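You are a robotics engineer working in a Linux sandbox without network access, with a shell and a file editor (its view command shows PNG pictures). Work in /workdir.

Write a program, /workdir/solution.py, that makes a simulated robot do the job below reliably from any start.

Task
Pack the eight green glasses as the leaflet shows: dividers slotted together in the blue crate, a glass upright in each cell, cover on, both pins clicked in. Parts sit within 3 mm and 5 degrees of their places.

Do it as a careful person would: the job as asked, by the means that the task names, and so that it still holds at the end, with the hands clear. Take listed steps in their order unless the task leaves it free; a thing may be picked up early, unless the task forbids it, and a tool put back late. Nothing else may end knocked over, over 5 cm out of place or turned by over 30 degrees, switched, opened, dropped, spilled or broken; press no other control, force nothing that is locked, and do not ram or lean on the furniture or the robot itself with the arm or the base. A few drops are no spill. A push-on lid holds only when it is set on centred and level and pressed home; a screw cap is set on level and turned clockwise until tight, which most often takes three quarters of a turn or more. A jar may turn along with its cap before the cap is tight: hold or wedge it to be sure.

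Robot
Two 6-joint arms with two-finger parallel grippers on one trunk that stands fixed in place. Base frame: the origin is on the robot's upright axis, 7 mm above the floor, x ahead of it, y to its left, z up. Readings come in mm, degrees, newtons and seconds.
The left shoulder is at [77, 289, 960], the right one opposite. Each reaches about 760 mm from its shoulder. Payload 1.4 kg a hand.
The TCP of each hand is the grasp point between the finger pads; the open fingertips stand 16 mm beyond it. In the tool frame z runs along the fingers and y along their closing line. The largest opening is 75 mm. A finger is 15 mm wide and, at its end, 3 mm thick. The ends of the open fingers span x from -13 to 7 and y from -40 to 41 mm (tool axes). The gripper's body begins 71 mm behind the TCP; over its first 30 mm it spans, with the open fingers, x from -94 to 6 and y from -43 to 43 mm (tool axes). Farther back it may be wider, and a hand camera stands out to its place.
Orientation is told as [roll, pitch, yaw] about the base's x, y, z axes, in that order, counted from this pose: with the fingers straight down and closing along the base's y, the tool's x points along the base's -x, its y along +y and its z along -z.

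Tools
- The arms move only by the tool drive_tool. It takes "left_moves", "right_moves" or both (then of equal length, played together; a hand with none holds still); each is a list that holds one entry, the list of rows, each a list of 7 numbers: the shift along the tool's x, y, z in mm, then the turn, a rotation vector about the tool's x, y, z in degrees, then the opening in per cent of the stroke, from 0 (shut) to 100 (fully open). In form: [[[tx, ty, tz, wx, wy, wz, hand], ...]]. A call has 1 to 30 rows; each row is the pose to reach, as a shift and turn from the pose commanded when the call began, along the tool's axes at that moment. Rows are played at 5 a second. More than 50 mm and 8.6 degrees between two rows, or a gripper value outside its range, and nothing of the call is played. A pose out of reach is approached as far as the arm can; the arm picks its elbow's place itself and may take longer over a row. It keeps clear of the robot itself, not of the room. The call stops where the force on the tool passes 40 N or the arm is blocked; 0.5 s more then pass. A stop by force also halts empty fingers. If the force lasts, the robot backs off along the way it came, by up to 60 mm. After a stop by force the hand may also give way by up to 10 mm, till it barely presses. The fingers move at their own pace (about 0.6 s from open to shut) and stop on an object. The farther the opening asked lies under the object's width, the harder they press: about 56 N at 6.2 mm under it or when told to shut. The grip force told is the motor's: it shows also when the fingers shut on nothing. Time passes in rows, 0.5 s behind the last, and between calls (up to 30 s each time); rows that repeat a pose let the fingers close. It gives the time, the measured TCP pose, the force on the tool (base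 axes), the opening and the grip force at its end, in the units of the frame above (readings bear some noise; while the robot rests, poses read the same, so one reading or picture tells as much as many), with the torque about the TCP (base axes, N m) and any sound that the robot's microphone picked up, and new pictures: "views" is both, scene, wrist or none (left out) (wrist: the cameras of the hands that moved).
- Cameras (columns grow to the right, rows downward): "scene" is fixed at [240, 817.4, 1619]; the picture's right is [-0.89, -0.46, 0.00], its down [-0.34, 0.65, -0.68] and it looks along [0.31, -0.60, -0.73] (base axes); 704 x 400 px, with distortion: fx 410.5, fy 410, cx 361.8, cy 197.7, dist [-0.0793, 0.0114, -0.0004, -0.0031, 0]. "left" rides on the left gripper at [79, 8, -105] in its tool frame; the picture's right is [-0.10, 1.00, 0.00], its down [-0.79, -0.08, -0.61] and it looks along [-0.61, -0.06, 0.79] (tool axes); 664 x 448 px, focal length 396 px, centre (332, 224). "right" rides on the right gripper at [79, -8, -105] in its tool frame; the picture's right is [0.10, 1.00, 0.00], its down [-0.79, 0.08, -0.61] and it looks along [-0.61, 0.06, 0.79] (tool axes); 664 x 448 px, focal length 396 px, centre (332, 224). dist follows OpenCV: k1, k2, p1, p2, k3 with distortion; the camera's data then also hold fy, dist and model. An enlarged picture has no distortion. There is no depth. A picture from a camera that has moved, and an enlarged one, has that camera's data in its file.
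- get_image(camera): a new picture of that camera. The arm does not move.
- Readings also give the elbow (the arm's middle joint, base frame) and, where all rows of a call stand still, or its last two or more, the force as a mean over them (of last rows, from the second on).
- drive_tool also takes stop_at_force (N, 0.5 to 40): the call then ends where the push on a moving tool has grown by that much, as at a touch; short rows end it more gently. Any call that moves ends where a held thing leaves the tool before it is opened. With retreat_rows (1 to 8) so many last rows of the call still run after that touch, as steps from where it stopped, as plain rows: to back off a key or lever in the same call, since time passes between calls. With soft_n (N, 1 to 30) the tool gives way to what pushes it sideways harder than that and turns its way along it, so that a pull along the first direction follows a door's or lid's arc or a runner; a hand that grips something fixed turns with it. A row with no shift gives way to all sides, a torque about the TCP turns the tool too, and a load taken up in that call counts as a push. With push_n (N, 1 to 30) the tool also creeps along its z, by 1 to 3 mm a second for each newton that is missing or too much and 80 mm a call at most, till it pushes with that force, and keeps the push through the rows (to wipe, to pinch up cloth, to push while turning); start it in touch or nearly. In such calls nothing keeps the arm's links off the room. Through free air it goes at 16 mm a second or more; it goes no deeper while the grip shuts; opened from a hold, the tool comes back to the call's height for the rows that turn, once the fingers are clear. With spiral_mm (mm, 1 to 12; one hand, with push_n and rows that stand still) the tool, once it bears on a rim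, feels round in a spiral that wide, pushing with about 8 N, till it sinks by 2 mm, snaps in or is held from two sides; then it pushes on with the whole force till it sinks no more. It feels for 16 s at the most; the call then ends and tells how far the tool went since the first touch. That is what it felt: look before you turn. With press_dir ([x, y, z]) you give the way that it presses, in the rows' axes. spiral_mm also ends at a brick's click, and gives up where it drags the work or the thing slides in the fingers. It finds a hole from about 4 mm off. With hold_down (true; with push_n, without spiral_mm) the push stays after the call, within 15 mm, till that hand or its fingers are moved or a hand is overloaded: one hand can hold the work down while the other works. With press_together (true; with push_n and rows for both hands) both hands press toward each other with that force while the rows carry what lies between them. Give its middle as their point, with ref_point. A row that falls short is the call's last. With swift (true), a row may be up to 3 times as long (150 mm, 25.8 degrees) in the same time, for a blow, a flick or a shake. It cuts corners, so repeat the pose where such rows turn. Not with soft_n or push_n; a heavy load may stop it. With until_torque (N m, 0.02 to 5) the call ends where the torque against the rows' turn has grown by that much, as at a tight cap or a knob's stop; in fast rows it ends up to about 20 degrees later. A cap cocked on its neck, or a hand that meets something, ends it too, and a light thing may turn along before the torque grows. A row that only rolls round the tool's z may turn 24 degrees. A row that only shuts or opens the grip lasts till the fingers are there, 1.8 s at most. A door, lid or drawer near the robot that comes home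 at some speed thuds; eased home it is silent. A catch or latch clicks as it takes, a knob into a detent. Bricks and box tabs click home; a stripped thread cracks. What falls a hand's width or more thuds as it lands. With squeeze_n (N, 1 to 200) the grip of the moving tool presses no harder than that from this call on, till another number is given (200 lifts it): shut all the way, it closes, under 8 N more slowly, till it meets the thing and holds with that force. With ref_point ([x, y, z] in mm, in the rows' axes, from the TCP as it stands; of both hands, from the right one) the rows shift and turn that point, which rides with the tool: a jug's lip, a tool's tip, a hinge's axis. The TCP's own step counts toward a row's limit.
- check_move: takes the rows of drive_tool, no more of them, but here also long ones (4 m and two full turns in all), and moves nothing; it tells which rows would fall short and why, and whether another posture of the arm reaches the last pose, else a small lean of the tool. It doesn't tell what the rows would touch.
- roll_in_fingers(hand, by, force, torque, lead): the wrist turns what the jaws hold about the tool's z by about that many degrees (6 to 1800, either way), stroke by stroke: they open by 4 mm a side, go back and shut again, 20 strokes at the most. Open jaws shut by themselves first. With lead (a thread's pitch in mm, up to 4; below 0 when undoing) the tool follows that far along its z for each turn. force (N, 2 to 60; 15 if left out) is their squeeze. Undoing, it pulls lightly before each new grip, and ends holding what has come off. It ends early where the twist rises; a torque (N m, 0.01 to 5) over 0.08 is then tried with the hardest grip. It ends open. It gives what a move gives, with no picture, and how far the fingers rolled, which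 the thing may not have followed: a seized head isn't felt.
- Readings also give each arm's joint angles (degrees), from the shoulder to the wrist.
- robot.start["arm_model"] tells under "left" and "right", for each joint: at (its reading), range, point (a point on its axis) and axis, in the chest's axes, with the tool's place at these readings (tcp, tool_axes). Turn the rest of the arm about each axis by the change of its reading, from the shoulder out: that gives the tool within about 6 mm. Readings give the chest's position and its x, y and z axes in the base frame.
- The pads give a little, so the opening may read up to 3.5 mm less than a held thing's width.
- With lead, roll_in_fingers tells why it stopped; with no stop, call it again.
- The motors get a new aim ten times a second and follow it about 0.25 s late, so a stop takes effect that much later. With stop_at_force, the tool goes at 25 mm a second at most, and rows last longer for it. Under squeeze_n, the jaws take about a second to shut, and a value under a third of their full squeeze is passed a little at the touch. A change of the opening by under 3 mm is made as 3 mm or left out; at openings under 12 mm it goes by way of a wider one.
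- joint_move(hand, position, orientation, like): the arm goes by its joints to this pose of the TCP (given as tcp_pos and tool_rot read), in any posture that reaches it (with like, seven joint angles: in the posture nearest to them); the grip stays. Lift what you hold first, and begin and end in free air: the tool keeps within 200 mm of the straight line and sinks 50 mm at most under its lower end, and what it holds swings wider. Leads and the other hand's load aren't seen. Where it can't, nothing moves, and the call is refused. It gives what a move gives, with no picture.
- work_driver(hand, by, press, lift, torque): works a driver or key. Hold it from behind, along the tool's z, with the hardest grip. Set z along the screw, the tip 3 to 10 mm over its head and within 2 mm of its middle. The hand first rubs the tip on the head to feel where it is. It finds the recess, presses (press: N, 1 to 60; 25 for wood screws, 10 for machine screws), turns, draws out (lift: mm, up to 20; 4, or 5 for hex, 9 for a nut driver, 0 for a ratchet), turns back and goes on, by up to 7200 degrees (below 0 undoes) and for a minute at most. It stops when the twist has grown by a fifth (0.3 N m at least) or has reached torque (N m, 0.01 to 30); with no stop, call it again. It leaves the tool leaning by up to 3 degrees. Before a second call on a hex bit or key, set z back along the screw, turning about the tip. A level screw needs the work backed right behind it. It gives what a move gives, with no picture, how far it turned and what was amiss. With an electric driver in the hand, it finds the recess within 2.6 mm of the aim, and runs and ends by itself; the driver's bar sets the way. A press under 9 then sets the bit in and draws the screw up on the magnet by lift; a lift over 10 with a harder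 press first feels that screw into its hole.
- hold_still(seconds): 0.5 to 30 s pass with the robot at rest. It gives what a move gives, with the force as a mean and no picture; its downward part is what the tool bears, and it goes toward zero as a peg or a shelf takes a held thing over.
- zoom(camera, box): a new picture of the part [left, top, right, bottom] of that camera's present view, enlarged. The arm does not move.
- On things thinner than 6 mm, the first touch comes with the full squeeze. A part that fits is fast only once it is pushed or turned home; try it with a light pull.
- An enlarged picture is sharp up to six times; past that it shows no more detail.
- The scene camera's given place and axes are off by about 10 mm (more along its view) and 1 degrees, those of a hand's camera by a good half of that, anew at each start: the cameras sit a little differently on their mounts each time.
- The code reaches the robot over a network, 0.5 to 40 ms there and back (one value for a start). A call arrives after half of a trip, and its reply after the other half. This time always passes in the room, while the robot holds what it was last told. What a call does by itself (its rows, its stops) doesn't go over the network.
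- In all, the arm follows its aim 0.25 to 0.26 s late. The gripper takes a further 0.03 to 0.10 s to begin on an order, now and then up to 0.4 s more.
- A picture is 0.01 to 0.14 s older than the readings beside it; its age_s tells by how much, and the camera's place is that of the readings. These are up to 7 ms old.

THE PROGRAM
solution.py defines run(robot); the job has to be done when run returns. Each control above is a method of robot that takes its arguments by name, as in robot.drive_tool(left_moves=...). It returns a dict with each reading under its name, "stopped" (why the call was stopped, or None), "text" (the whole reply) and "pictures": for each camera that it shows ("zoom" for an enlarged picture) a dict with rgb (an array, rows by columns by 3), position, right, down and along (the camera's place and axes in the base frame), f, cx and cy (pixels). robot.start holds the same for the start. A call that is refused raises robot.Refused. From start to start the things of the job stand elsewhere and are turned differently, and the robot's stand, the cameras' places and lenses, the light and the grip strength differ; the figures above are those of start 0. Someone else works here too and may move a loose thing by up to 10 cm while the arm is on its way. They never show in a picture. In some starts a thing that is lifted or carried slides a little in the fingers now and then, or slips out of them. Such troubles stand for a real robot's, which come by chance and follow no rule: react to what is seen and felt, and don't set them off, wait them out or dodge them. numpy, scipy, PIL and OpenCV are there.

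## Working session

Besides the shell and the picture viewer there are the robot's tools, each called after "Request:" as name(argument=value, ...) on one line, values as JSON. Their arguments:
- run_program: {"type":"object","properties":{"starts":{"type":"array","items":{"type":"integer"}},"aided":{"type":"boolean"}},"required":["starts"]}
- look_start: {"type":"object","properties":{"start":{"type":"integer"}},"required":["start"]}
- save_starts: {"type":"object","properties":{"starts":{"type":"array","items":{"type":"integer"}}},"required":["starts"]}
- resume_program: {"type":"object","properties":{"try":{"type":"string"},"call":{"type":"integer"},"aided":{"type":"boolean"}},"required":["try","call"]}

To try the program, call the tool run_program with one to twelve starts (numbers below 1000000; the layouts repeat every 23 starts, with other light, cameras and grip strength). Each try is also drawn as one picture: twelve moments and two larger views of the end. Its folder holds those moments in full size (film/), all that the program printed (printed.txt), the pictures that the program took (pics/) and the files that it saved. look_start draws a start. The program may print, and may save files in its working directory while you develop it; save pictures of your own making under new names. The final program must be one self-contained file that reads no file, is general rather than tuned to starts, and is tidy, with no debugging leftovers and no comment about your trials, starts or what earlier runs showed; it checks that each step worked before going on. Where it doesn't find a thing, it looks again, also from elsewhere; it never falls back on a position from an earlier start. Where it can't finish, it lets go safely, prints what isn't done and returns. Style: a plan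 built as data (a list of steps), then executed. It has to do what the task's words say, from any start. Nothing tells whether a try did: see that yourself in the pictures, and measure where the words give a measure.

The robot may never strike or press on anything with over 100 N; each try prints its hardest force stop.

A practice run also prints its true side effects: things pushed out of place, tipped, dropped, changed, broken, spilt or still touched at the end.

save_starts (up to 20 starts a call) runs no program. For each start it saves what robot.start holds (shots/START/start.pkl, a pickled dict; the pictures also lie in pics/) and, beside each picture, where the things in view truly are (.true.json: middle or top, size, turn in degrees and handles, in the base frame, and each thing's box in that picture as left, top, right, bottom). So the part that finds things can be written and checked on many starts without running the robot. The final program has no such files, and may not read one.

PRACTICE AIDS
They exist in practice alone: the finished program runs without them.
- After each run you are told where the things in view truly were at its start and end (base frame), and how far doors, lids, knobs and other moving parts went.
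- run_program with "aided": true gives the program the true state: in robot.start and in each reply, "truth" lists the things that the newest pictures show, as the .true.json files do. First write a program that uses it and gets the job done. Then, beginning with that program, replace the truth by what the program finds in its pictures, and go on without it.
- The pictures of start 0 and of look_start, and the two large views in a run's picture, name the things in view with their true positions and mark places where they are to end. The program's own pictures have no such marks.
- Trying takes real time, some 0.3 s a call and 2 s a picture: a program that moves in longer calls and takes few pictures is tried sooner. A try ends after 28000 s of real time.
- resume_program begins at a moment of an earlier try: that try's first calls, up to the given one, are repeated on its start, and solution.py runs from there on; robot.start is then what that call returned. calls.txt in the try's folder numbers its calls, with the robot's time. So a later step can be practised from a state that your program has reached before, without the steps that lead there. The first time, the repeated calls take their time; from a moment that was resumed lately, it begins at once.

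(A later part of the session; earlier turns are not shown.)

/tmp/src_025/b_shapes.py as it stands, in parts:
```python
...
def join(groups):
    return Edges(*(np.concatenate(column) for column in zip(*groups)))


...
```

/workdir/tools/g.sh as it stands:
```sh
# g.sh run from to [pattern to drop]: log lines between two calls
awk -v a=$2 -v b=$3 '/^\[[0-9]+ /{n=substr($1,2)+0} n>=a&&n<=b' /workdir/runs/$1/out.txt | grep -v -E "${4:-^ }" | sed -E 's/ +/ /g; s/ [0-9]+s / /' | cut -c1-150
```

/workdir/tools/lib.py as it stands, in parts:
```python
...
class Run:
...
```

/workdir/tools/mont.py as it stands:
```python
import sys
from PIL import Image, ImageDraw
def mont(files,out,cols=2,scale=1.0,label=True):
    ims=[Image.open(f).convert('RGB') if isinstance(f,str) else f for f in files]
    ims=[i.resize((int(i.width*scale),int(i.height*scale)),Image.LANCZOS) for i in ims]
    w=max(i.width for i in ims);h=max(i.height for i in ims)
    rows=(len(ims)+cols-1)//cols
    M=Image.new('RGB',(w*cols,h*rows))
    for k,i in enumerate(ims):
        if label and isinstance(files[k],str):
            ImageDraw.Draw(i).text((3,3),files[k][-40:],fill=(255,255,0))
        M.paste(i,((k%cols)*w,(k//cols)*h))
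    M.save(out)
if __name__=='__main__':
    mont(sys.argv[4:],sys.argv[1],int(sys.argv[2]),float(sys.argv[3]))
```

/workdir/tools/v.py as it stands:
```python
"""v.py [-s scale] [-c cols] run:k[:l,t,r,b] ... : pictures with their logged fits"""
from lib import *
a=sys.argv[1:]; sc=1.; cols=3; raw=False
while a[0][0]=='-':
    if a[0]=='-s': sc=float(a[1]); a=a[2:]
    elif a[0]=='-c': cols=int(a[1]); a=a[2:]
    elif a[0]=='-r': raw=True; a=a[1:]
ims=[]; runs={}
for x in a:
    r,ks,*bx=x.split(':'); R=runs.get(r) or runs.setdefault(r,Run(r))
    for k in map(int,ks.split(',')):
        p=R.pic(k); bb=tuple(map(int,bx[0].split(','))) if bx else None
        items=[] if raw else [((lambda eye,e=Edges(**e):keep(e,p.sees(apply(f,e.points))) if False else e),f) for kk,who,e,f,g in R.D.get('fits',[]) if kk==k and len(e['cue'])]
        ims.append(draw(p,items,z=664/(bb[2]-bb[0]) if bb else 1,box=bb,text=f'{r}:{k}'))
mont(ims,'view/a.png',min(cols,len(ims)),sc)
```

View /workdir/view/a.png

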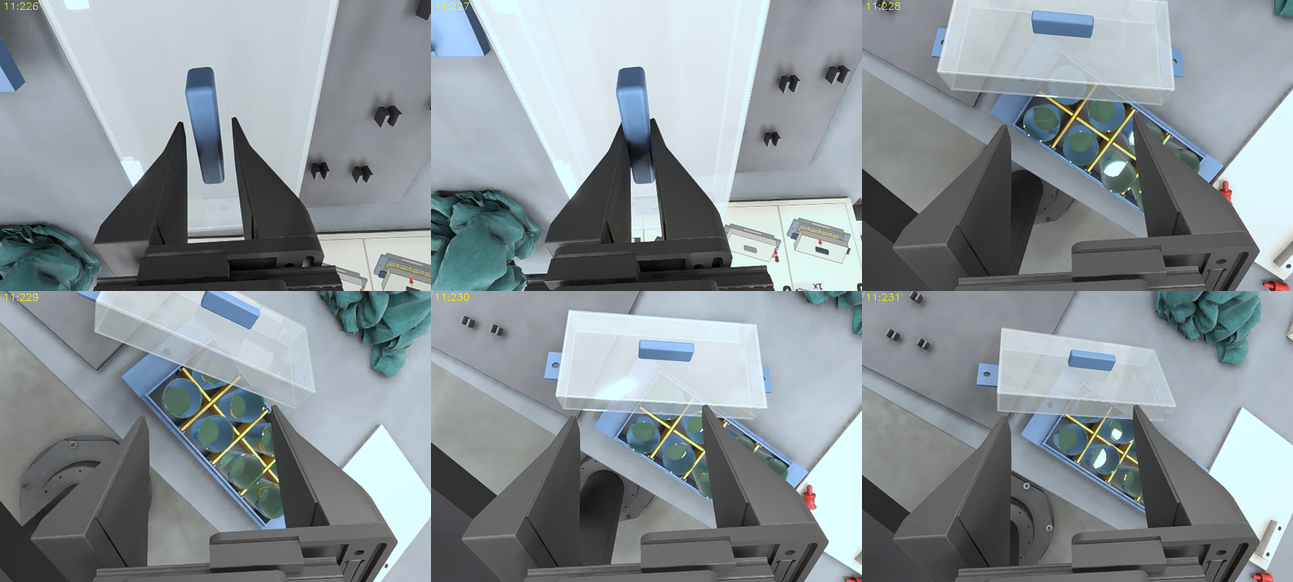

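```bash
cd /workdir && cat src/b_things.py src/f_bench.py; grep -n "COVER\|cover" src/b_shapes.py | head -30
```

```text
# ---------------------------------------------------------------- kinds of things

SPARE = 7.0  # how much wider than the thing the fingers open where room is short


def grips(places, leans):
    """Tool poses on a thing: at these (x, z) places, closing along its y and leaning camera-down about that line."""
    return np.array([shift(x, 0, z) @ spin(y=-lean) @ pose(axes=FINGERS_DOWN) for x, z in places for lean in leans])


def bite(tools, depth):
    """The same grips, drawn back till the fingertips reach `depth` under each place."""
    lowest = (tools[:, 2, :3] @ FINGER_BACK.T).min(1)
    return np.array([tool @ shift(z=(depth + low) / -tool[2, 2]) for tool, low in zip(tools, lowest)])


def ring(levels, count=8):
    return np.concatenate([circle(UP * z, radius, 1, ANY, count).points for z, radius in levels])


def lattice(low, high, step=34.0):
    return np.array(list(itertools.product(*(np.linspace(a, b, 1 + math.ceil((b - a) / step))
                                             for a, b in zip(low, high)))))


@dataclass(eq=False)
class Kind:
    """What a sort of thing looks like, how much room it takes and how it is handled."""
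    name: str
    count: int
    shape: object
    bulk: list
    colour: str
    grips: object = ()
    widths: object = 0.0  # between the fingers, for each grip
    qualms: object = 0.0  # how much worse than the best each grip is
    weight: float = 0.0
    entry: float = 0.0  # how far over its seat it meets the seat's rim
    lift: float = 0.0  # how far it goes straight up and down
    aside: float = 0.0  # how far from its plane a camera has to be to see it well
    play: tuple = (2.5, 2.5, 1, 0.7, 0.7, 0.7)  # how it can be shifted and turned in its seat
    round: bool = False
    seated: object = None  # what shows of it in its seat, where that is not all of it
    opaque: object = None  # the corners of what can't be seen through, where that is not all of it

    def __post_init__(self):
        self.hull = np.concatenate([ring([(low[2], high[0]), (high[2], high[0])], 12) if self.round
                                    else lattice(low, high) for low, high in self.bulk])
        self.opaque = self.hull if self.opaque is None else self.opaque
        self.seated = self.seated or self.shape
        self.middle = (self.hull.min(0) + self.hull.max(0)) / 2
        self.twins = np.array([spin(z=angle) for angle in range(0, 360, 10 if self.round else 180)])
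        self.holds = self.twins[:, None] @ np.reshape(self.grips, (-1, 4, 4))
        self.widths, self.qualms = (np.broadcast_to(values, len(self.grips)) for values in (self.widths, self.qualms))

    def centred(self, frame):
        """What shows of a thing that is turned like this frame, as a shape about its middle."""
        return placed(GLASS_PATCH if self is GLASS and tilt(frame) > 35 else self.shape, pose(-self.middle))


def divider(name, count, half, slots, slots_up, offsets):
    places = [(x, DIVIDER_HEIGHT - 8) for x in offsets]
    deep, shallow = (bite(grips(places, range(-30, 41, 5)), depth) for depth in (14, 8))
    tools = np.r_[deep, shallow]
    qualms = 0.2 * (tools[:, 0, 3] / 30) ** 2 + np.repeat([0, 0.7], len(deep))
    return Kind(name, count, divider_shape(half, slots, slots_up), [box(half, 1.5, 0, DIVIDER_HEIGHT)], 'yellow', tools,
                widths=3, qualms=qualms, weight=half / 300, entry=CRATE_TOP - FLOOR, lift=66, aside=64,
                play=(0.3, 0.6, 3, 0.1, 2, 0.4), seated=divider_top(half))


def glass_grips():
    """The grips, their width and their qualms. The last ones are for a glass that has fallen over."""
    usual = grips([(0, GLASS_HEIGHT - 8)], range(-55, 81, 5))
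    others = np.r_[grips([(0, 20), (0, 46)], (75, 90, 105, -75, -90, -105)), grips([(0, 12)], (130, 150, -130))]
    return np.r_[usual, others] @ shift(1.5, 0, -3.5), [48.5] * len(usual) + list(44.5 + others[:, 2, 3] / 13), \
        [0] * len(usual) + [2] * len(others)


def pin_grips():
    """The grips, their widths and their qualms. The last ones free a pin that lies hemmed in."""
    across = (75, 90, 105, -75, -90, -105)
    groups = [(grips([(0, 29)], (15, 30, 40, 46, 50, 55, 60, 125, -45, -50, -55, -125, *across)), 21, 0),
              (grips([(0, 29)], (0, -15)), 21, 0.8),  # the head hides the tip from the camera
              (grips([(0, 19), (0, 39)], across), 20.5, 1.5), (grips([(0, 7)], across[3:]), 7.9, 2),
              ([shift(z=PIN_LENGTH / 2) @ spin(x=way) for way in (90, -90)], PIN_LENGTH, 2)]
    tools, widths, qualms = zip(*((tool @ shift(1, 0, -9.5), *rest) for tools, *rest in groups for tool in tools))
    return np.array(tools), widths, qualms


LONG = divider('long divider', 1, LONG_HALF, (PITCH, 0, -PITCH), True, (-38, -28, 26, 36))
SHORT = divider('short divider', 3, SHORT_HALF, (0,), False, (-36, -28, -20))
GLASS = Kind('glass', 8, glass_shape, [box(GLASS_RADIUS, GLASS_RADIUS, 0, GLASS_HEIGHT)], 'green', *glass_grips(),
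             weight=1.6, entry=CRATE_TOP - FLOOR, lift=85, play=(4, 4, 0.2, 0.2, 0.2, 0.01), round=True,
             seated=lambda eye: GLASS_RIM)
COVER = Kind('cover', 1, cover_shape(),
             [box(COVER_LENGTH, COVER_WIDTH, 0, COVER_HEIGHT), box(CRATE_LENGTH, TAB_WIDTH, 0, TAB),
              box(HANDLE_LENGTH, 7, COVER_HEIGHT, HANDLE_TOP)], 'blue',
             bite(grips([(0, HANDLE_TOP - 10)], range(-30, 46, 5)), 9),
             widths=14, weight=2.0, entry=CRATE_TOP - LEDGE, lift=55, play=(3, 3, 3, 2, 2, 1),
             opaque=corners(*box(HANDLE_LENGTH, 7, COVER_HEIGHT, HANDLE_TOP)))
PIN = Kind('pin', 2, Turned(PIN_PROFILE, RED), [box(10.5, 10.5, PIN_SHAFT, PIN_LENGTH), box(4, 4, 0, PIN_SHAFT)],
           'red', *pin_grips(), weight=0.1, entry=PIN_SHAFT, lift=62, round=True, seated=Turned(PIN_PROFILE[3:], RED))
PIN_HEAD = Kind('pin', 0, PIN.shape, PIN.bulk, 'red', grips([(0, PIN_LENGTH)], range(-35, 56, 5)) @ shift(z=-16),
                widths=-SPARE, lift=30, round=True)
CRATE = Kind('crate', 1, EMPTY_CRATE, [box(CRATE_BODY, CRATE_WIDTH, 0, FLOOR), *EMPTY_CRATE.blocks], 'blue',
             shift(y=(INNER_WIDTH + CRATE_WIDTH) / 2) @ bite(grips([(-40, 38), (24, 38)], range(-20, 41, 10)), 24),
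             widths=10.5, weight=4.4, lift=25)
HOLDER = Kind('pin holder', 1, holder_shape(), [box(*HOLDER_SIZE[:2], 0, HOLDER_SIZE[2])], 'white')
SEATS = {  # where the parts go, in the crate's frame
    LONG: [shift(z=FLOOR)],
    SHORT: [shift(k * PITCH, 0, FLOOR) @ spin(z=90) for k in (-1, 0, 1)],
    GLASS: [shift(x, y, FLOOR) for x in (-96, -32, 32, 96) for y in (-30, 30)],
    COVER: [shift(z=LEDGE)],
    PIN: [shift(x, 0, LEDGE + TAB - PIN_SHAFT) for x in (-HOLE, HOLE)],
}


class Thing:
    def __init__(self, kind, frame):
        if kind.round:
            frame = frame @ spin(z=math.degrees(math.atan2(frame[2, 1], frame[2, 0])))  # its y is level
        self.kind, self.frame = kind, frame
        self.seat = None  # its pose in the crate's frame, once it is there
        self.leeway = 2.3  # how far it may be seen off its seat before it is put in anew
        self.clicked = False
        self.looks = 0  # each close look at it is from another side
        self.qualms = 0.0  # about the ways of taking it that have failed

    @property
    def middle(self):
        return apply(self.frame, self.kind.middle)

    @property
    def hull(self):
        return apply(self.frame, self.kind.hull)

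    def best_side(self, place):
        """The direction from which it is best seen by an arm that stands at this place."""
        return UP + self.frame[:3, 1] * np.sign(self.frame[:3, 1] @ (place - self.middle)) * self.kind.aside / 120

    def shun(self, hold):
        alike = np.linalg.norm((self.kind.holds - hold) * [1, 1, 1, 0.04], axis=(2, 3)) < 0.7
        self.qualms = self.qualms + 1.5 * alike

    def is_at(self, other):
        return self.kind is other.kind and np.linalg.norm(self.middle - other.middle) < 18

    def is_in(self, seat):
        return self.seat is not None and np.allclose(self.seat[:3, 3], seat[:3, 3])

    def contains(self, point):
        size = np.maximum(self.kind.hull.max(0) - self.kind.middle, 14) * 1.1
        return (abs(apply(inverse(self.frame), point) - self.kind.middle) < size).all()

# ---------------------------------------------------------------- the bench and the ways over it

Block = namedtuple('Block', 'frame half round skin', defaults=(0.0,))


def block(frame, low, high, is_round=False):
    low, high = np.array(low, float), np.array(high, float)
    return Block(frame @ pose((low + high) / 2), (high - low) / 2, is_round)


def blocks_of(kind, frame):
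    return [block(frame, low, high, kind.round) for low, high in kind.bulk]


ROBOT_TOP = block(np.eye(4), (-100, -435, 800), (146, 435, 895))._replace(skin=26.0)


def gaps(blocks, balls):
    """For each group of balls (x, y, z, radius), its distance from the nearest block."""
    points = np.ascontiguousarray(balls[..., :3].reshape(-1, 3).T)
    least = np.full(points.shape[1], 200.0)
    frames = np.reshape([part.frame for part in blocks], (-1, 4, 4))
    halves = np.reshape([part.half for part in blocks], (-1, 3))
    apart = np.maximum(points.min(1) - frames[:, :3, 3], frames[:, :3, 3] - points.max(1))
    near = (apart < np.einsum('nij,nj->ni', abs(frames[:, :3, :3]), halves) + 80).all(1)
    for frame, half, is_round, skin in itertools.compress(blocks, near):
        beyond = abs(frame[:3, :3].T @ (points - frame[:3, 3:]))
        if is_round:
            beyond[0], beyond[1] = np.sqrt(beyond[0] ** 2 + beyond[1] ** 2), 0
        beyond -= half[:, None]
        least = np.minimum(least, np.sqrt((np.maximum(beyond, 0) ** 2).sum(0)) + np.minimum(beyond.max(0), 0) - skin)
    return (least.reshape(balls.shape[:-1]) - balls[..., 3]).min(-1)


def balls_at(frames, balls):
    """The balls as they lie at each of many frames."""
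    points = balls[..., :3] @ frames[:, :3, :3].transpose(0, 2, 1) + frames[:, None, :3, 3]
    return np.concatenate([points, np.broadcast_to(balls[..., 3:], points.shape[:2] + (1,))], -1)


def as_balls(points, radius=0.0):
    return np.c_[points, np.full(len(points), radius)]


def wrist_balls(hand, tools):
    palm = tools[:, :3, 3] - TOOL_SIDE * tools[:, :3, 0] - TOOL_LENGTH * tools[:, :3, 2]
    return as_balls(palm - 62 * unit(np.cross(np.cross(UP, palm - ARM_FOOT[hand]), tools[:, :3, 2])), 38)[:, None]


class Bench:
    """What is known of the table and the things on it."""

    def __init__(self):
        self.table = ARM_FOOT['left'][2] - 220.0  # only to aim the first looks; then it is measured
        self.things = []
        self.clutter = []
        self.fallen = {}  # for each kind, from where the last thing fell
        self.stood, self.spots = [], []  # on the boards: where glasses stood, and where things can be set down
        self.bare = np.zeros(COARSE.xy.shape[:2])  # how far the table is bare around each cell
        self.unseen(480.0)

    def unseen(self, middle):
        """Until the things are found, the hands keep well over the table and away from its back."""
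        level = shift(z=self.table)
        self.clutter = [block(level, (150, -900, 0), (1000, 900, 95)),
                        block(level, (middle + 170, -900, 0), (1200, 900, 330))]

    def of(self, *kinds):
        return [thing for thing in self.things if thing.kind in kinds]

    def missing(self, kind):
        return kind.count - len(self.of(kind))

    def loose(self, kind):
        return [thing for thing in self.of(kind) if thing.seat is None]

    @property
    def crate(self):
        return self.of(CRATE)[0]

    @property
    def packed(self):
        return [thing for thing in self.things if thing.seat is not None]

    def vacant(self, kind):
        return [seat for seat in SEATS[kind] if not any(thing.is_in(seat) for thing in self.of(kind))]

    def strays(self, kind):
        """The things of this kind that are in or on the crate, but not properly in a seat."""
        return [thing for thing in self.of(kind) if not any(thing.is_in(seat) for seat in SEATS[kind])
                and (abs(apply(inverse(self.crate.frame), thing.middle)[:2]) < [CRATE_LENGTH, CRATE_WIDTH]).all()]

    def crate_shape(self):
        """What shows of the crate as it is packed by now."""
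        if not self.packed:
            return EMPTY_CRATE
        covers = [placed(COVER.shape, thing.seat) for thing in self.packed if thing.kind is COVER]
        dividers = [placed(thing.kind.seated, thing.seat) for thing in self.packed if thing.kind in (LONG, SHORT)]
        return together([CRATE_FLANGES, *covers] if covers else [CRATE_RIM, *dividers])

    def set_crate(self, frame):
        self.crate.frame = facing(frame, self.crate.frame)
        for thing in self.packed:
            thing.frame = self.crate.frame @ thing.seat

    def vacate(self, thing):
        """Notes where a board is flat, as a thing is lifted off it."""
        height = thing.frame[2, 3] - self.table - BOARD
        if tilt(thing.frame) < 3 and abs(height) < 3.5:
            frame = shift(z=-height) @ levelled(thing.frame)
            if thing.kind is COVER:
                self.spots += list(apply(frame, lattice(*box(100, 25, 0, 0), 50)))
            if thing.kind is GLASS:
                self.spots += [(frame[:3, 3] + a + b) / 3 for a, b in itertools.combinations(self.stood, 2)]
                self.stood.append(frame[:3, 3])

    def lose(self, thing, frame):
        """Notes that a thing has fallen from this frame."""
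        if thing.kind is CRATE:
            self.set_crate(shift(z=self.table - frame[2, 3]) @ levelled(frame))
        else:
            self.things.remove(thing)
        self.fallen[thing.kind] = apply(frame, thing.kind.middle)

    @property
    def fixed(self):
        return [ROBOT_TOP, block(shift(z=self.table), (100, -1000, -40), (1200, 1000, 0))] + self.clutter

    def blocks(self, skip=()):
        if any(thing and thing.kind is CRATE for thing in skip):
            skip = [*skip, *self.packed]
        return [part for thing in self.things if thing not in skip for part in blocks_of(thing.kind, thing.frame)]

    def clearance(self, arm, tools):
        """How far hand, wrist and load stay from everything else at each of these poses."""
        balls = gripper_balls(max(arm.width, arm.opening))
        if arm.held:
            balls = np.r_[balls, as_balls(apply(arm.hold, arm.held.kind.hull))]
        return gaps(self.fixed + self.blocks([arm.held]),
                    np.concatenate([balls_at(tools, balls), wrist_balls(arm.hand, tools)], 1))

    def travel(self, arm, goal):
        """Takes the hand to a true pose, in an arc over whatever is in the way."""
        start, end = backward(arm.hand, arm.aim)[0], arm.joints_for(goal)
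        time = np.linspace(0, 1, 41)[:, None]
        options = []
        for arc in (0, 4, 9, 15, 23):
            share = np.clip((time - 0.1) / 0.8, 0, 1) if arc else time
            rise = np.sin(np.pi / 2 * np.clip(3 * np.minimum(time, 1 - time), 0, 1))
            way = start + (end - start) * share ** 2 * (3 - 2 * share) + arc * rise * [0, -1, 0, 1, 0, 0]
            way = np.clip(way, np.minimum(JOINT_LOW, np.minimum(start, end)), np.maximum(JOINT_HIGH, np.maximum(start, end)))
            tools = np.array([arm.tool_at(joints) for joints in way])
            free = self.clearance(arm, tools)
            gone = np.r_[0, np.cumsum(np.linalg.norm(np.diff(tools[:, :3, 3], axis=0), axis=1))]
            wanted = np.minimum(22, np.minimum(free[0] + 0.3 * gone, free[-1] + 0.3 * (gone[-1] - gone)) - 3)
            options.append(((wanted - free).max(), arc, way, tools))
            if options[-1][0] <= 0:
                break
        _, _, way, tools = min(options, key=lambda option: option[0] + 0.1 * option[1])
        steps = np.array([difference(a, b) for a, b in zip(tools, tools[1:])])
        rows = np.maximum(np.linalg.norm(steps[:, :3], axis=1) / (30 if arm.held else 42),
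                          np.linalg.norm(steps[:, 3:], axis=1) / 8)
        rows = np.r_[0, np.cumsum(rows + 1e-6)]
        arm.follow([[np.interp(share * rows[-1], rows, joint) for joint in way.T] for share in eased(rows[-1])]
                   + [end])

    def views(self, arm, points, distances, direction=UP, leans=(0, 12, 24, 36), pixel=(0, -95)):
        """Free tool poses that look at the points: the poses, their joints, the share seen and the lean."""
        target = np.mean(points, 0)
        sight = unit([*pixel, 396.0])
        aiming = pose(axes=Rotation.align_vectors([-UP], [sight])[0].as_matrix()) @ inverse(arm.mount)
        base = pose(target, Rotation.align_vectors([unit(direction)], [UP])[0].as_matrix())
        rolls = np.array([spin(z=roll) for roll in range(0, 360, 15)])
        seats = [(lean, base @ spin(z=around) @ spin(y=lean) @ shift(z=distance)) for distance in distances
                 for lean in leans for around in range(0, 360, 45 if lean else 360)]
        tools = np.concatenate([seat @ rolls @ aiming for _, seat in seats])
        lean = np.repeat([lean for lean, _ in seats], len(rolls))
        joints, room = arm.reach(tools)
        good = np.flatnonzero((room > 4) & (abs(joints[:, 0]) < 95) & (joints[:, 1] > -25) & (joints[:, 2] < 140))
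        if len(good):
            good = good[self.clearance(arm, tools[good]) > 22]
        return tools[good], joints[good], self.shares(arm, tools[good], points), lean[good]

    @staticmethod
    def shares(arm, tools, points):
        """How many of the points the hand's camera sees from each of these poses."""
        blank = Picture({'rgb': np.zeros((448, 664, 3), np.uint8), 'f': 396.0, 'cx': 332, 'cy': 224}, arm.mount, 1)
        load = [apply(arm.hold, arm.held.kind.opaque)] if arm.held else []
        blank.hide(gripper_hulls(arm.width if arm.held else arm.opening) + load, 12)
        blank.clear[:14] = 0
        return blank.sees((points - tools[:, None, :3, 3]) @ tools[:, :3, :3]).mean(-1)

    def look(self, arm, points, distances, direction=UP, **options):
        """A picture of the points from the handiest place that shows them well."""
        tools, joints, share, lean = self.views(arm, points, distances, direction, **options)
        if not len(tools):
            raise Trouble(f'the {arm.hand} hand finds no place to look from')
        self.travel(arm, tools[np.argmin(0.3 * lean - 60 * share + 0.08 * abs(joints - arm.joints).max(1))])
        return arm.picture()

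    def peek(self, arm, tool, points, aside=0):
        """A picture of the points from near this pose, or so far to its side, with the hand turned as it is there."""
        shifts = np.array([(x, y, z) for x in range(-160, 161, 32) for y in range(-160, 161, 32) for z in (0, 40)])
        tools = np.array([pose(offset) for offset in shifts]) @ tool
        merit = 600 * np.minimum(self.shares(arm, tools, points), 0.7) - np.linalg.norm(shifts, axis=1)
        merit += 2 * np.minimum(abs(shifts @ tool[:3, 1]), aside)
        merit -= 1000 * (arm.reach(tools)[1] < 0.5) + 20 * np.maximum(12 - self.clearance(arm, tools), 0)
        self.travel(arm, tools[merit.argmax()])
        return arm.picture()

    def map_table(self, albums):
        """Finds from each hand's pictures where the table is bare, and where a cloth lies on it."""
        def beside(thing):
            return (abs(apply(inverse(levelled(thing.frame)), COARSE.level(0))[..., :2]) - thing.kind.hull.max(0)[:2]).max(-1)

        around = beside(self.crate)
        bare, cloth = np.zeros((2,) + around.shape)
        for pictures in albums:
            flats = []
            for picture in pictures:
                teal, seen = COARSE.flatten(picture, mask(picture, 'teal'), self.table + 30)
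                cloth += teal - 0.5 * seen
                red, green, blue = cv2.split(cv2.log(cv2.GaussianBlur(as_float(picture), (0, 0), 1.5) + 10))
                crate, seen = COARSE.flatten(picture, mask(picture, 'blue'), self.table)
                tints = [COARSE.flatten(picture, image, self.table)[0] for image in (blue - red, blue - green, -green)]
                flats.append((np.stack(tints, -1), (seen > 0.99) & (crate < 0.01)))
            usual = np.median(np.concatenate([flat[seen & (around > 4) & (around < 40)] for flat, seen in flats]), 0)
            for flat, seen in flats:
                bare += seen * ((abs(flat - usual - [0.05, 0.03, 0.1]) < [0.1, 0.065, 0.4]).all(-1) - 0.45)
        bare = ndimage.binary_closing(ndimage.binary_opening(bare > 0) | (around < 4), iterations=2)
        for thing in self.of(COVER, LONG, SHORT):  # their board is nearly of the table's colour
            bare &= beside(thing) > (18 if thing.kind is COVER else 60)
        labels, _ = ndimage.label(bare)
        self.bare = ndimage.distance_transform_edt(labels == labels.flat[around.argmin()]) * COARSE.cell
        cloth = ndimage.binary_opening(ndimage.binary_closing(cloth > 0, iterations=3), iterations=4)
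        self.clutter = [self.backdrop()]
        for heap, height in ((cloth, 60), (ndimage.binary_erosion(cloth, iterations=6), 125)):
            for row in range(0, len(heap), 7):
                for part in ndimage.find_objects(np.uint8(heap[row:row + 7])):
                    cells = COARSE.xy[row:row + 7][part]
                    self.clutter.append(block(shift(z=self.table), (*cells[0, 0] - 2, 0), (*cells[-1, -1] + 2, height)))

    def backdrop(self):
        """What stands behind the things is not known, so the hands keep out of there."""
        yaw = np.median([wrap(heading(thing.frame), 180) for thing in self.of(LONG, SHORT, COVER)] or [0])
        frame = shift(z=self.table) @ spin(z=yaw)
        depth = max(apply(inverse(frame), thing.hull)[:, 0].max() for thing in self.of(CRATE, COVER, LONG, GLASS))
        return block(frame, (depth + 65, -1200, 0), (1400, 1200, 330))
192:COVER_LENGTH, COVER_WIDTH, COVER_HEIGHT, TAB, TAB_WIDTH = 134.1, 66.2, 41.0, 4.3, 21.8
220:def cover_shape():
224:                          line((COVER_LENGTH + 2, TAB_WIDTH, TAB), (164, TAB_WIDTH, TAB), UP, ANY)]), 0, 1)
226:    blocks = np.array([box(HANDLE_LENGTH, 7, COVER_HEIGHT, HANDLE_TOP), box(COVER_LENGTH, COVER_WIDTH, 0, 40)])
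```

```bash
cd /workdir && cat src/g_choose.py; sed -n '/^def cover/,/^$/p' src/b_shapes.py
```

```text
# ---------------------------------------------------------------- choosing hands and grips
# Each way to hold a thing somewhere has a cost, in an array by arm, twin and grip.

NEVER, STOPOVER, CRATE_MOVE = 100.0, 5.0, 8.0
Move = namedtuple('Move', 'cost arm twin grip goal_twin')
WAYS = [spin(z=way) for way in range(0, 360, 30)]
RESTS = {  # how a thing can be set down for a while, each with its cost; a glass set down at a slant rights itself
    GLASS: [(0, np.eye(4))] + [(2, shift(z=5.6) @ way @ spin(y=15)) for way in WAYS]
    + [(9, shift(z=23.2) @ way @ spin(y=88) @ shift(z=-33)) for way in WAYS[::2]],
    PIN: [(0, shift(z=10.1) @ way @ spin(y=87) @ shift(z=-29)) for way in WAYS],
}


def crowding(gap):
    return np.where(gap > 0.3, 6 * np.exp(-np.maximum(gap, 0) / 2.5), NEVER)


class Chooser:
    def __init__(self, bench, arms):
        self.bench, self.arms = bench, arms

    def strains(self, kind, frame, wary=0):
        """The costs of reach, of lean and of coming near what stays where it is; `wary` is that of bare reach."""
        tools = frame @ kind.holds
        costs = np.full((len(self.arms),) + tools.shape[:2], NEVER)
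        askew = np.where((tilt(frame) > 45) & (abs(kind.grips[:, 2, 1]) < 0.5), 0.12, 0.45)
        upright = np.argwhere((tools[..., 2, 2] < -0.35) & (abs(tools[..., 2, 1]) < askew))
        tools = tools[tuple(upright.T)]
        height = min(apply(frame, kind.hull)[:, 2].min(), self.bench.table + BOARD)
        ground = block(shift(*frame[:2, 3], height), *box(300, 300, -30, 0))
        for cost, arm in zip(costs, self.arms):
            joints, room = arm.reach(np.array([tools, shift(z=kind.lift) @ tools]))
            room = np.minimum(room, 160 - joints[..., 2]).min(0)
            good = room > 1
            if good.any():
                cost[tuple(upright[good].T)] = (
                    5 / (room[good] + 2) + wary * (room[good] < 3) + 4 * (1 + tools[good, 2, 2]) + 8 * tools[good, 2, 1] ** 2
                    + 0.3 * (joints[0, good, 5] / 120) ** 2 + 0.5 * (joints[0, good, 4] / 45) ** 2
                    + crowding(gaps([*self.bench.fixed, ground], balls_at(tools[good], HAND_BODY)) - 2))
        return costs + kind.qualms

    @staticmethod
    def crowded(kind, frame, blocks, asked=True):
        """The costs of the open hand coming near these blocks, by twin and grip."""
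        costs = np.zeros(kind.holds.shape[:2])
        asked = np.nonzero(np.broadcast_to(asked, costs.shape))
        if len(asked[0]):
            hands = balls_at(frame @ kind.holds[asked], gripper_balls(kind.widths[asked[1]] + SPARE))
            costs[asked] = crowding(gaps(blocks, hands))
        return costs

    def costs(self, kind, frame, blocks):
        costs = self.strains(kind, frame)
        return costs + self.crowded(kind, frame, blocks, costs.min(0) < NEVER)

    def taking(self, thing, gone=()):
        """The costs of taking a thing from where it rests, when these others have gone."""
        return self.costs(thing.kind, thing.frame, self.bench.blocks([thing, *gone])) + thing.qualms

    def leaving(self, thing, goal):
        return self.costs(thing.kind, goal, self.bench.blocks([thing]))

    def move(self, taking, leaving):
        both = taking.min(1) + leaving.min(1)
        arm, grip = np.unravel_index(both.argmin(), both.shape)
        return Move(both.min(), arm, taking[arm, :, grip].argmin(), grip, leaving[arm, :, grip].argmin())

    def push(self, pin):
        """The arm that best presses on a pin's head, and its tool's pose there in the pin's frame."""
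        costs = self.costs(PIN_HEAD, pin.frame, self.bench.blocks([pin]))
        arm, twin, grip = np.unravel_index(costs.argmin(), costs.shape)
        if costs.min() >= NEVER:
            raise Trouble('no hand can press on the pin')
        return arm, PIN_HEAD.holds[twin, grip]

    @staticmethod
    def pairing(things, takings, leavings):
        """Which thing best goes to which seat: rows of cost, thing and seat."""
        kind, leavings, costs = things[0].kind, np.min(leavings, 2), []
        for thing, taking in zip(things, np.min(takings, 2)):
            possible = (tilt(thing.frame) < 45) | (kind.grips[:, 2, 2] > -0.66)  # after a stopover
            indirect = taking.min() + leavings[..., possible].min((1, 2)) + (STOPOVER if kind.round else NEVER)
            costs.append(np.minimum((taking + leavings).min((1, 2)), indirect))
        rows, seats = linear_sum_assignment(np.power(costs, 1.5))
        return [(costs[row][seat], row, seat) for row, seat in zip(rows, seats)]

    def next_of(self, kind):
        """The thing of this kind to be packed next, and its seat."""
        bench = self.bench
        strays = sorted(bench.strays(kind), key=lambda thing: -thing.middle[2])
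        seats = [seat for seat in bench.vacant(kind)
                 if not any(other.contains(apply(bench.crate.frame @ seat, kind.middle)) for other in strays[1:])]
        leavings = [self.strains(kind, bench.crate.frame @ seat) for seat in seats]
        if not (strays or bench.loose(kind)):
            raise Trouble(f'no {kind.name} is to be seen')
        for things in (strays[:1] or bench.loose(kind), bench.of(kind)):  # if need be, a packed one moves over
            takings = [self.strains(kind, thing.frame) for thing in things]
            cost, which, where = min((cost + self.taking(things[which]).min(), which, where)
                                     for cost, which, where in sorted(self.pairing(things, takings, leavings))[:4])
            if cost < NEVER or kind is not SHORT:
                break
        return things[which], seats[where]

    def likely_hand(self, thing, goal):
        return HANDS[self.move(3 * self.strains(thing.kind, thing.frame), self.strains(thing.kind, goal)).arm]

    def stopovers(self, thing):
        """Frames at which a glass or pin can be set down, on the bare table or on a board."""
        bench = self.bench
        spots = np.reshape([*bench.spots, *COARSE.level(bench.table)[bench.bare > 30]], (-1, 3))
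        room = np.r_[np.full(len(bench.spots), 45), bench.bare[bench.bare > 30]]
        if len(spots):
            room = np.minimum(room, gaps(bench.blocks([thing]) + bench.clutter, as_balls(spots + UP * 10)[:, None]) - 10)
        while (room > 30).any():
            spot, narrow = spots[room.argmax()], 60 / (room.max() - 15)
            yield from ((narrow + qualm, pose(spot) @ rest) for qualm, rest in RESTS[thing.kind])
            room[np.linalg.norm(spots - spot, axis=1) < 40] = 0

    def route(self, thing, goal):
        """The next move of a thing, and the frame it leads to: the goal or a stopover."""
        taking, leaving = self.taking(thing), self.leaving(thing, goal)
        direct = self.move(taking, leaving)
        routes = [(direct.cost, direct, goal)]
        if thing.kind.round and direct.cost > taking.min() + leaving.min() + STOPOVER:
            def via(costs):
                turning = (costs.min((1, 2)) + leaving.min((1, 2))).min() + 3 * STOPOVER  # with one more stopover
                return self.move(taking, costs).cost + min(self.move(costs, leaving).cost, turning) + 1

            frames = sorted(self.stopovers(thing), key=lambda pair: pair[0] + via(self.strains(thing.kind, pair[1])))
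            for narrow, frame in frames[:80]:
                costs = self.leaving(thing, frame)
                routes.append((narrow + via(costs), self.move(taking, costs), frame))
        cost, move, frame = min(routes, key=lambda route: route[0])
        if cost >= NEVER:
            raise Trouble(f'no hand can take the {thing.kind.name} to its place')
        return move, frame

    def crate_move(self):
        """A move that brings the crate to where the rest of the packing is much easier, or None."""
        bench, crate = self.bench, self.bench.crate
        work, inside, gone = [], blocks_of(CRATE, np.eye(4)), [crate]
        for kind, seats in SEATS.items():
            gone += bench.of(kind)
            takings = [self.taking(thing, gone) for thing in bench.loose(kind)]
            if takings:
                work.append((kind, takings, [(seat, self.crowded(kind, seat, inside)) for seat in bench.vacant(kind)]))
            inside += [part for seat in seats for part in blocks_of(kind, seat)]

        def effort(frame, limit):
            """The next divider has to go in here; for the rest the crate can be moved again, till it holds glasses."""
            dividers, rest, total = [], 0.0, 0.0
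            for kind, takings, seats in sorted(work, key=lambda part: part[0] is GLASS):
                leavings = [self.strains(kind, frame @ seat, 9) + crowded for seat, crowded in seats]
                pairs = self.pairing(bench.loose(kind), takings, leavings)
                costs = sorted(cost - takings[thing].min() for cost, thing, _ in pairs)
                dividers, rest = (dividers + costs, rest) if kind in (LONG, SHORT) else (dividers, rest + sum(costs))
                total = dividers[0] + np.minimum(dividers[1:], 50).sum() + min(rest, 48) if dividers else rest
                if total > limit:
                    break
            return total

        least, best = effort(crate.frame, np.inf) - CRATE_MOVE, None
        if least < 24:
            return None
        spots = COARSE.level(bench.table)[::4, ::4][bench.bare[::4, ::4] > CRATE_WIDTH + 5]
        frames = np.array([pose(spot) for spot in spots if np.linalg.norm(spot - crate.frame[:3, 3]) < 260])
        frames = (frames.reshape(-1, 1, 4, 4) @ [spin(z=yaw) for yaw in range(0, 360, 6)]).reshape(-1, 4, 4)
        foot = balls_at(frames, as_balls(lattice(*box(CRATE_BODY, CRATE_WIDTH, 0, 0), 20)))
        margin = np.minimum(COARSE.at(bench.bare, foot).min(1) - 7,
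                            gaps(bench.blocks([crate]) + bench.clutter, balls_at(frames, as_balls(CRATE.hull))) - 14)
        taking = self.taking(crate)
        for k in np.random.default_rng(0).permutation(np.flatnonzero(margin > 0))[:700]:
            if (taking + self.strains(CRATE, frames[k])).min() < NEVER:
                cost = np.linalg.norm(frames[k, :3, 3] - crate.frame[:3, 3]) / 60 + 12 / (margin[k] + 3)
                cost += effort(frames[k], least - cost)
                costs = cost + taking + (self.leaving(crate, frames[k]) if cost < least else 0)
                if costs.min() < least:
                    arm, twin, grip = np.unravel_index(costs.argmin(), costs.shape)
                    least, best = costs.min(), (Move(costs.min(), arm, twin, grip, twin), frames[k])
        return best
def cover_shape():
    top = mirrored(join([line((0, 64.9, 39.4), (132, 64.9, 39.4), (0, -1, 0), BRIGHT),
                         line((132.8, 0, 39.4), (132.8, 64, 39.4), (-1, 0, 0), BRIGHT)]), 0, 1)
    tabs = mirrored(join([line((165.2, 0, TAB), (165.2, TAB_WIDTH - 1, TAB), UP, ANY, 3),
                          line((COVER_LENGTH + 2, TAB_WIDTH, TAB), (164, TAB_WIDTH, TAB), UP, ANY)]), 0, 1)
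    holes = mirrored(circle(np.array([HOLE, 0, TAB]), 5.05, 1, BRIGHT, 16), 0)
    blocks = np.array([box(HANDLE_LENGTH, 7, COVER_HEIGHT, HANDLE_TOP), box(COVER_LENGTH, COVER_WIDTH, 0, 40)])
    return together([rounded(Boxy(top, blocks[:1]), 1.3), Boxy(join([tabs, holes]), blocks),
                     rounded(Plate([(-32, 44), (32, 44), (32, 62), (-32, 62)], 4, DARK), 2.9)])
```

```bash
cd /workdir && n=$(grep -m1 "CARRY cover" runs/027_start26/out.txt | sed 's/^\[\([0-9]*\).*/\1/'); bash tools/g.sh 027_start26 $n $((n+190)) 'TEXT|ROUTE|press ->|take ->' | cut -c1-130 | head -120
```

```text
[570 p176] fit see_crate 0.92 438 [ 0.5 0. 0.4 0.1 -0. 0. ]
[570 p176] locate_crate -> [386.6 20.8 732. ] 81.52494727997457
[570 p176] fit seat_seen 0.75 36 [-0.1 -1.9 0. 0. 0. 0. ]
[570 p176] fit seat_seen 0.85 41 [-0.6 0.5 0. -0. -0. -0. ]
[570 p176] fit seat_seen 0.85 41 [-0.7 -0.5 0. -0. -0. -0. ]
[570 p176] fit seat_seen 0.73 35 [-0.6 -0.3 0. 0. 0. -0. ]
[570 p176] fit seat_seen 0.81 39 [-0.3 0.1 0. 0. -0. 0. ]
[570 p176] fit seat_seen 0.79 38 [ 0.2 -0.2 0. -0. -0. 0. ]
[570 p176] fit seat_seen 0.83 40 [ 0.5 0.2 0. 0. -0. -0. ]
[570 p176] fit seat_seen 0.93 25 [-0.5 0.7 0. 0. 0. 0. ]
[570 p176] CARRY cover 1 call 570 cpu 32
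[576 p178] fit see_crate 0.93 331 [-1.7 0.2 0.2 -0. 0. -0.1]
[576 p178] TAKE left cover [395. 294.5 773. ] tilt 0 lean 5 cost 0.4 grip 7
[578 p179] fit see_thing 1.00 160 [ 0.8 1.3 0.6 -0. -0.3 0.1]
[582 p180] fit see_thing 0.99 142 [-0.2 -0.3 -0.1 -0.1 0.1 -0.1]
[585 p181] fit see_held 0.94 112 [ 0.3 0. -0.1 0. 0.1 0.2]
[585 p181] see_held -> width 13.7 true-est [-1.5 -0.3 -1.3] yaw 0.0 tilt 0/0.3
[587 p182] fit see_held 0.86 102 [-0.1 -0. 0.2 -0.1 -0. 0. ]
[587 p182] see_held -> width 13.7 true-est [-0.3 0.5 -0.3] yaw -0.3 tilt 1/0.3
[587 p182] fit see_crate 0.69 136 [ 0.6 -0.1 -0.3 -0. 0. 0. ]
[591 p183] fit see_held 0.87 103 [-0. 0. 0. -0. 0. -0.]
[591 p183] see_held -> width 13.7 true-est [0.7 1.1 0.4] yaw -0.9 tilt 1/0.4
[594 p184] fit see_held 0.87 103 [-0. 0. 0. -0. 0. -0.]
[594 p184] see_held -> width 13.7 true-est [ 0.9 0.7 -0.2] yaw -0.9 tilt 0/0.1
[596 p184] offer -> True (0, 0, 0) 0.7
[601 p185] fit see_crate 0.98 319 [ 0.5 0.4 0.6 0.3 0.2 -0.1]
[601 p185] fit seat_seen 1.00 279 [-0. -0.1 0. -0.1 0.1 0. ]
[601 p185] fit seat_seen 1.00 49 [-0.8 -0.7 0.3 -0. -0.2 0.1]
[601 p185] insert -> TRUE [array([0.9, 1.1, 0. , 0. ])]
[601 p185] LOCATE_CRATE left
[603 p186] fit see_crate 0.98 235 [ 0.7 -0.1 -0.8 -0.1 -0. 0.2]
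[603 p186] locate_crate -> [386.1 21. 731.7] 81.5432793754703
[603 p186] CARRY pin 2 call 603 cpu 32
[607 p187] TAKE right pin [ 346.4 -410. 746.7] tilt 88 lean 2 cost 4.4 grip 33
[609 p188] fit see_thing 0.97 112 [ 1. -0.2 -1.6 0.2 1. -0. ]
[613 p189] fit see_thing 0.87 86 [ 0.3 0.4 -0.3 0.2 -0.7 0. ]
[617 p190] fit see_held 0.99 76 [ 0.5 0.1 -0.4 -0.2 1.2 0.5]
[617 p190] see_held -> width 7.0 true-est [5. 3.4 2.1] yaw 18.4 tilt 87/85.5
[617 p190] SET_DOWN [ 405.1 -526.5 740.5]
[619 p191] fit see_held 1.00 78 [ 0.1 0. -0.2 -0.1 0.1 -0.2]
[619 p191] see_held -> width 7.0 true-est [ 4.5 4.3 -0.1] yaw 13.0 tilt 88/87.0
[628 p192] TAKE right pin [ 385.4 -514.9 741.7] tilt 88 lean 43 cost 4.1 grip 8
[630 p193] fit see_thing 0.97 73 [ 1.1 -0.5 -2.7 -0.4 0.5 0. ]
[634 p194] fit see_thing 0.86 51 [ 0.7 0.1 -0.1 0.1 0.4 -0. ]
[637 p195] fit see_thing 0.90 53 [ 0.1 0.1 0.2 0.3 -0.5 0. ]
[641 p196] fit see_held 0.85 23 [-0.6 0.5 2.9 -0.8 4.8 -0.1]
[641 p196] see_held -> width 17.9 true-est [ 6.7 10.7 1.5] yaw 10.7 tilt 87/83.2
[643 p197] fit see_held 1.00 24 [ 1. 0.1 -0.5 0.6 -6.7 0.8]
[643 p197] see_held -> width 17.9 true-est [1.3 1.5 6.4] yaw -16.8 tilt 5/7.1
[643 p197] fit see_crate 0.93 146 [-1. 0. 0.4 -0. -0.1 -0.2]
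[647 p198] fit see_held 0.92 22 [ 0.1 0. -0.1 0. 0. 0.1]
[647 p198] see_held -> width 17.9 true-est [0.1 2.3 6.2] yaw -16.2 tilt 2/0.9
[647 p198] fit see_crate 0.69 68 [-0.4 -0.5 0.2 -0. 0.1 -0.1]
[652 p199] fit see_held 0.96 23 [ 0.1 -0. -0.1 0.2 0.2 0.2]
[652 p199] see_held -> width 17.9 true-est [0.3 1.9 6.6] yaw -17.0 tilt 2/0.3
[652 p199] fit see_crate 0.74 78 [-0. -0.2 0.1 -0. 0. 0. ]
[654 p199] offer -> True (0, 0, 0) 2.6
[659 p200] fit see_crate 0.84 105 [-0.9 -0.7 -2. -0.7 0.5 -0.2]
[659 p200] fit seat_seen 0.76 41 [ 2.3 0.7 0.5 -0. 0.1 -0. ]
[659 p200] insert -> TRUE [array([-1.2, 0.6, 10. , 2. ])]
[659 p200] CLICK_IN call 659 cpu 35
[661 p201] fit see_crate 0.83 120 [ 0.6 0.8 0.7 0.3 -0.2 -0. ]
[661 p201] fit seat_seen 0.52 34 [1.9 4. 0.4 0.1 0.5 0. ]
[664 p202] fit see_crate 0.79 100 [ 0.1 -0.4 0.3 -0. -0.1 0. ]
[668 p203] fit see_crate 0.75 91 [-0. 0.5 -0.2 -0. -0.1 0. ]
[675 p203] click_in -> right lean 0 True [-1.2 0.6 10. 2. ]
[675 p203] CARRY pin 1 call 675 cpu 36
[677 p204] TAKE right pin [ 549.1 -354. 746.3] tilt 87 lean 3 cost 1.1 grip 16
[679 p205] fit see_thing 0.99 113 [ 1.6 -0.5 -1.5 -0.1 1.9 0. ]
[683 p206] fit see_thing 0.95 98 [ 1.2 0. -0.2 -0. -0.2 0. ]
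[686 p207] fit see_thing 0.99 102 [ 0.1 0. 0.3 0. 0.2 -0. ]
[690 p208] fit see_held 1.00 49 [-0.3 -0. 1.4 0. -0.1 -1.3]
[690 p208] see_held -> width 17.2 true-est [-0.6 5.8 2.6] yaw 15.7 tilt 87/85.8
[690 p208] SET_DOWN [ 524. -125. 740.5]
[692 p209] fit see_held 0.96 51 [ 0.4 -0. 0.5 -0. -2.3 -0. ]
[692 p209] see_held -> width 17.2 true-est [0.5 2.1 2.2] yaw -34.8 tilt 91/89.1
[701 p210] TAKE left pin [ 527.9 -103.5 739. ] tilt 86 lean 41 cost 4.2 grip 8
[703 p211] fit see_thing 0.97 72 [ 2.7 -2.4 -2.6 -0.4 -0.7 0. ]
[707 p212] fit see_thing 0.97 56 [-0.4 -1.9 0. 0.3 -0.3 -0. ]
[709 p213] fit see_thing 0.98 58 [ 0. -0.8 -0.4 -0. 0.1 -0. ]
[713 p214] fit see_held 1.00 25 [ 0.1 -0.1 0.1 -0. -0.4 -0.2]
[713 p214] see_held -> width 19.1 true-est [2.7 2.6 0.7] yaw -19.0 tilt 87/87.3
[715 p215] fit see_held 0.96 25 [-0. -0. 0. 0.3 0.6 0.3]
[715 p215] see_held -> width 19.1 true-est [ 2.5 0.1 -1.1] yaw -27.6 tilt 2/0.9
[715 p215] fit see_crate 0.83 165 [-1.3 1.4 6.5 0.6 -0.7 0.7]
[719 p216] fit see_held 1.00 25 [-0. -0. 0.1 0. -0.1 0. ]
[719 p216] see_held -> width 19.1 true-est [-2.1 1.4 8.3] yaw -27.8 tilt 0/0.3
[719 p216] fit see_crate 0.50 54 [ 0.4 0.2 0.6 0.1 -0.2 0.1]
[723 p217] fit see_held 0.96 24 [-0. 0. 0. 0. 0. 0.1]
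[723 p217] see_held -> width 19.1 true-est [-1.5 1.5 9.4] yaw -27.0 tilt 1/0.1
[723 p217] fit see_crate 0.66 72 [ 0.6 -0.1 0.5 0.1 -0.2 0.2]
[726 p218] fit see_held 0.96 24 [-0. -0. 0. -0. 0. -0.]
[726 p218] see_held -> width 19.1 true-est [-1.2 2.1 10.3] yaw -27.1 tilt 1/0.2
[726 p218] fit see_crate 0.68 75 [ 0.3 -0.4 -0.3 0. -0.2 -0. ]
[728 p218] offer -> True (0, 0, 0) 0.1
[733 p219] fit see_crate 0.79 99 [-0.9 1.6 -0.9 0.1 -0.6 -0.1]
[733 p219] fit seat_seen 0.61 36 [ 0.4 -2.7 -0.1 0.2 0. -0. ]
[733 p219] insert -> TRUE [array([-0.9, 0.1, 10. , 8. ])]
[733 p219] CLICK_IN call 733 cpu 39
[735 p220] fit see_crate 0.74 112 [ 0.2 -1. -1.2 -0.2 -0. -0. ]
[735 p220] fit seat_seen 0.59 41 [ 0.6 -2.8 0.3 0.2 0.1 0. ]
[738 p221] fit see_crate 0.70 99 [-0.5 0.1 0.2 0. 0. -0.1]
[741 p222] fit see_crate 0.77 108 [ 0.5 0.1 0. 0.1 -0. 0.1]
[760 p222] click_in -> left lean 2 False [-0.9 0.1 10. 8. ]
[760 p222] CLICK_IN call 760 cpu 39
```

```bash
cd /workdir && cat > tools/q.py <<'E'
from lib import *
R=Run(sys.argv[1])
for k in range(int(sys.argv[2]),min(int(sys.argv[3]),len(R.P))):
    T=R.P[k]['truth'] or []
    print(k,R.P[k]['n'],' | '.join('%s %s %s/%s z%s'%(t['name'].split()[-1],np.int32(t['centre']),int(t['yaw']),t['tilt'],t['foot_top_z'][0]) for t in T if any(w in t['name'] for w in ('cover','blue glass','pin'))))
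E
python3 tools/q.py 26 196 226 | sed -n '1p;5p;8p;9p;20,30p'; python3 tools/v.py -s 0.65 26:200,203,215,218,219,222
```

```text
196 641 crate [387  21 754] 82/0 z731.0 | cover [386  22 799] -98/0 z767.0 | pin [ 550 -349  749] 12/87 z734.0 | pin [ 387 -510  802] -113/87 z788.0
200 659 crate [386  22 754] 82/0 z731.0 | cover [386  22 799] -99/0 z767.0 | pin [ 550 -349  749] 12/87 z734.0 | pin [ 364 -130  786] -95/2 z765.0
203 668 crate [386  22 754] 82/0 z731.0 | cover [386  22 799] -99/0 z767.0 | pin [ 550 -349  749] 12/87 z734.0 | pin [ 364 -130  786] -95/2 z765.0
204 677 crate [386  20 754] 82/0 z731.0 | cover [385  19 805] -98/2 z766.0 | pin [ 550 -349  749] 12/87 z734.0 | pin [ 365 -131  777] -95/1 z756.0
215 715 crate [386  20 754] 82/0 z731.0 | cover [385  19 805] -98/2 z766.0 | pin [312 140 880] 44/2 z859.0 | pin [ 365 -131  777] -95/1 z756.0
216 719 crate [386  20 754] 82/0 z731.0 | cover [385  19 805] -98/2 z766.0 | pin [404 169 808] 44/0 z787.0 | pin [ 365 -131  777] -95/1 z756.0
217 723 crate [386  20 754] 82/0 z731.0 | cover [385  19 805] -98/2 z766.0 | pin [404 170 805] 45/1 z783.0 | pin [ 365 -131  777] -95/0 z756.0
218 726 crate [386  20 754] 82/0 z731.0 | cover [385  19 804] -98/2 z766.0 | pin [406 170 806] 45/1 z785.0 | pin [ 365 -131  777] -95/0 z756.0
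219 733 crate [386  20 754] 82/0 z731.0 | cover [385  19 804] -98/2 z766.0 | pin [407 170 787] 45/8 z765.0 | pin [ 364 -131  777] -95/1 z756.0
220 735 crate [386  20 754] 82/0 z731.0 | cover [385  19 804] -98/2 z766.0 | pin [407 170 787] 45/8 z765.0 | pin [ 364 -131  777] -95/1 z756.0
221 738 crate [386  20 754] 82/0 z731.0 | cover [385  19 804] -98/2 z766.0 | pin [407 170 787] 45/8 z765.0 | pin [ 364 -131  777] -95/1 z756.0
222 741 crate [386  20 754] 82/0 z731.0 | cover [385  19 804] -98/2 z766.0 | pin [407 170 787] 45/8 z765.0 | pin [ 364 -131  777] -95/1 z756.0
223 762 crate [386  20 754] 82/0 z731.0 | cover [384  19 804] -97/2 z766.0 | pin [403 169 788] 45/8 z766.0 | pin [ 365 -131  777] -95/1 z756.0
224 765 crate [386  20 754] 82/0 z731.0 | cover [384  19 804] -97/2 z766.0 | pin [403 169 788] 45/8 z766.0 | pin [ 365 -131  777] -95/1 z756.0
225 767 crate [386  20 754] 82/0 z731.0 | cover [384  19 804] -97/2 z766.0 | pin [403 169 788] 45/8 z766.0 | pin [ 365 -131  777] -95/1 z756.0
```

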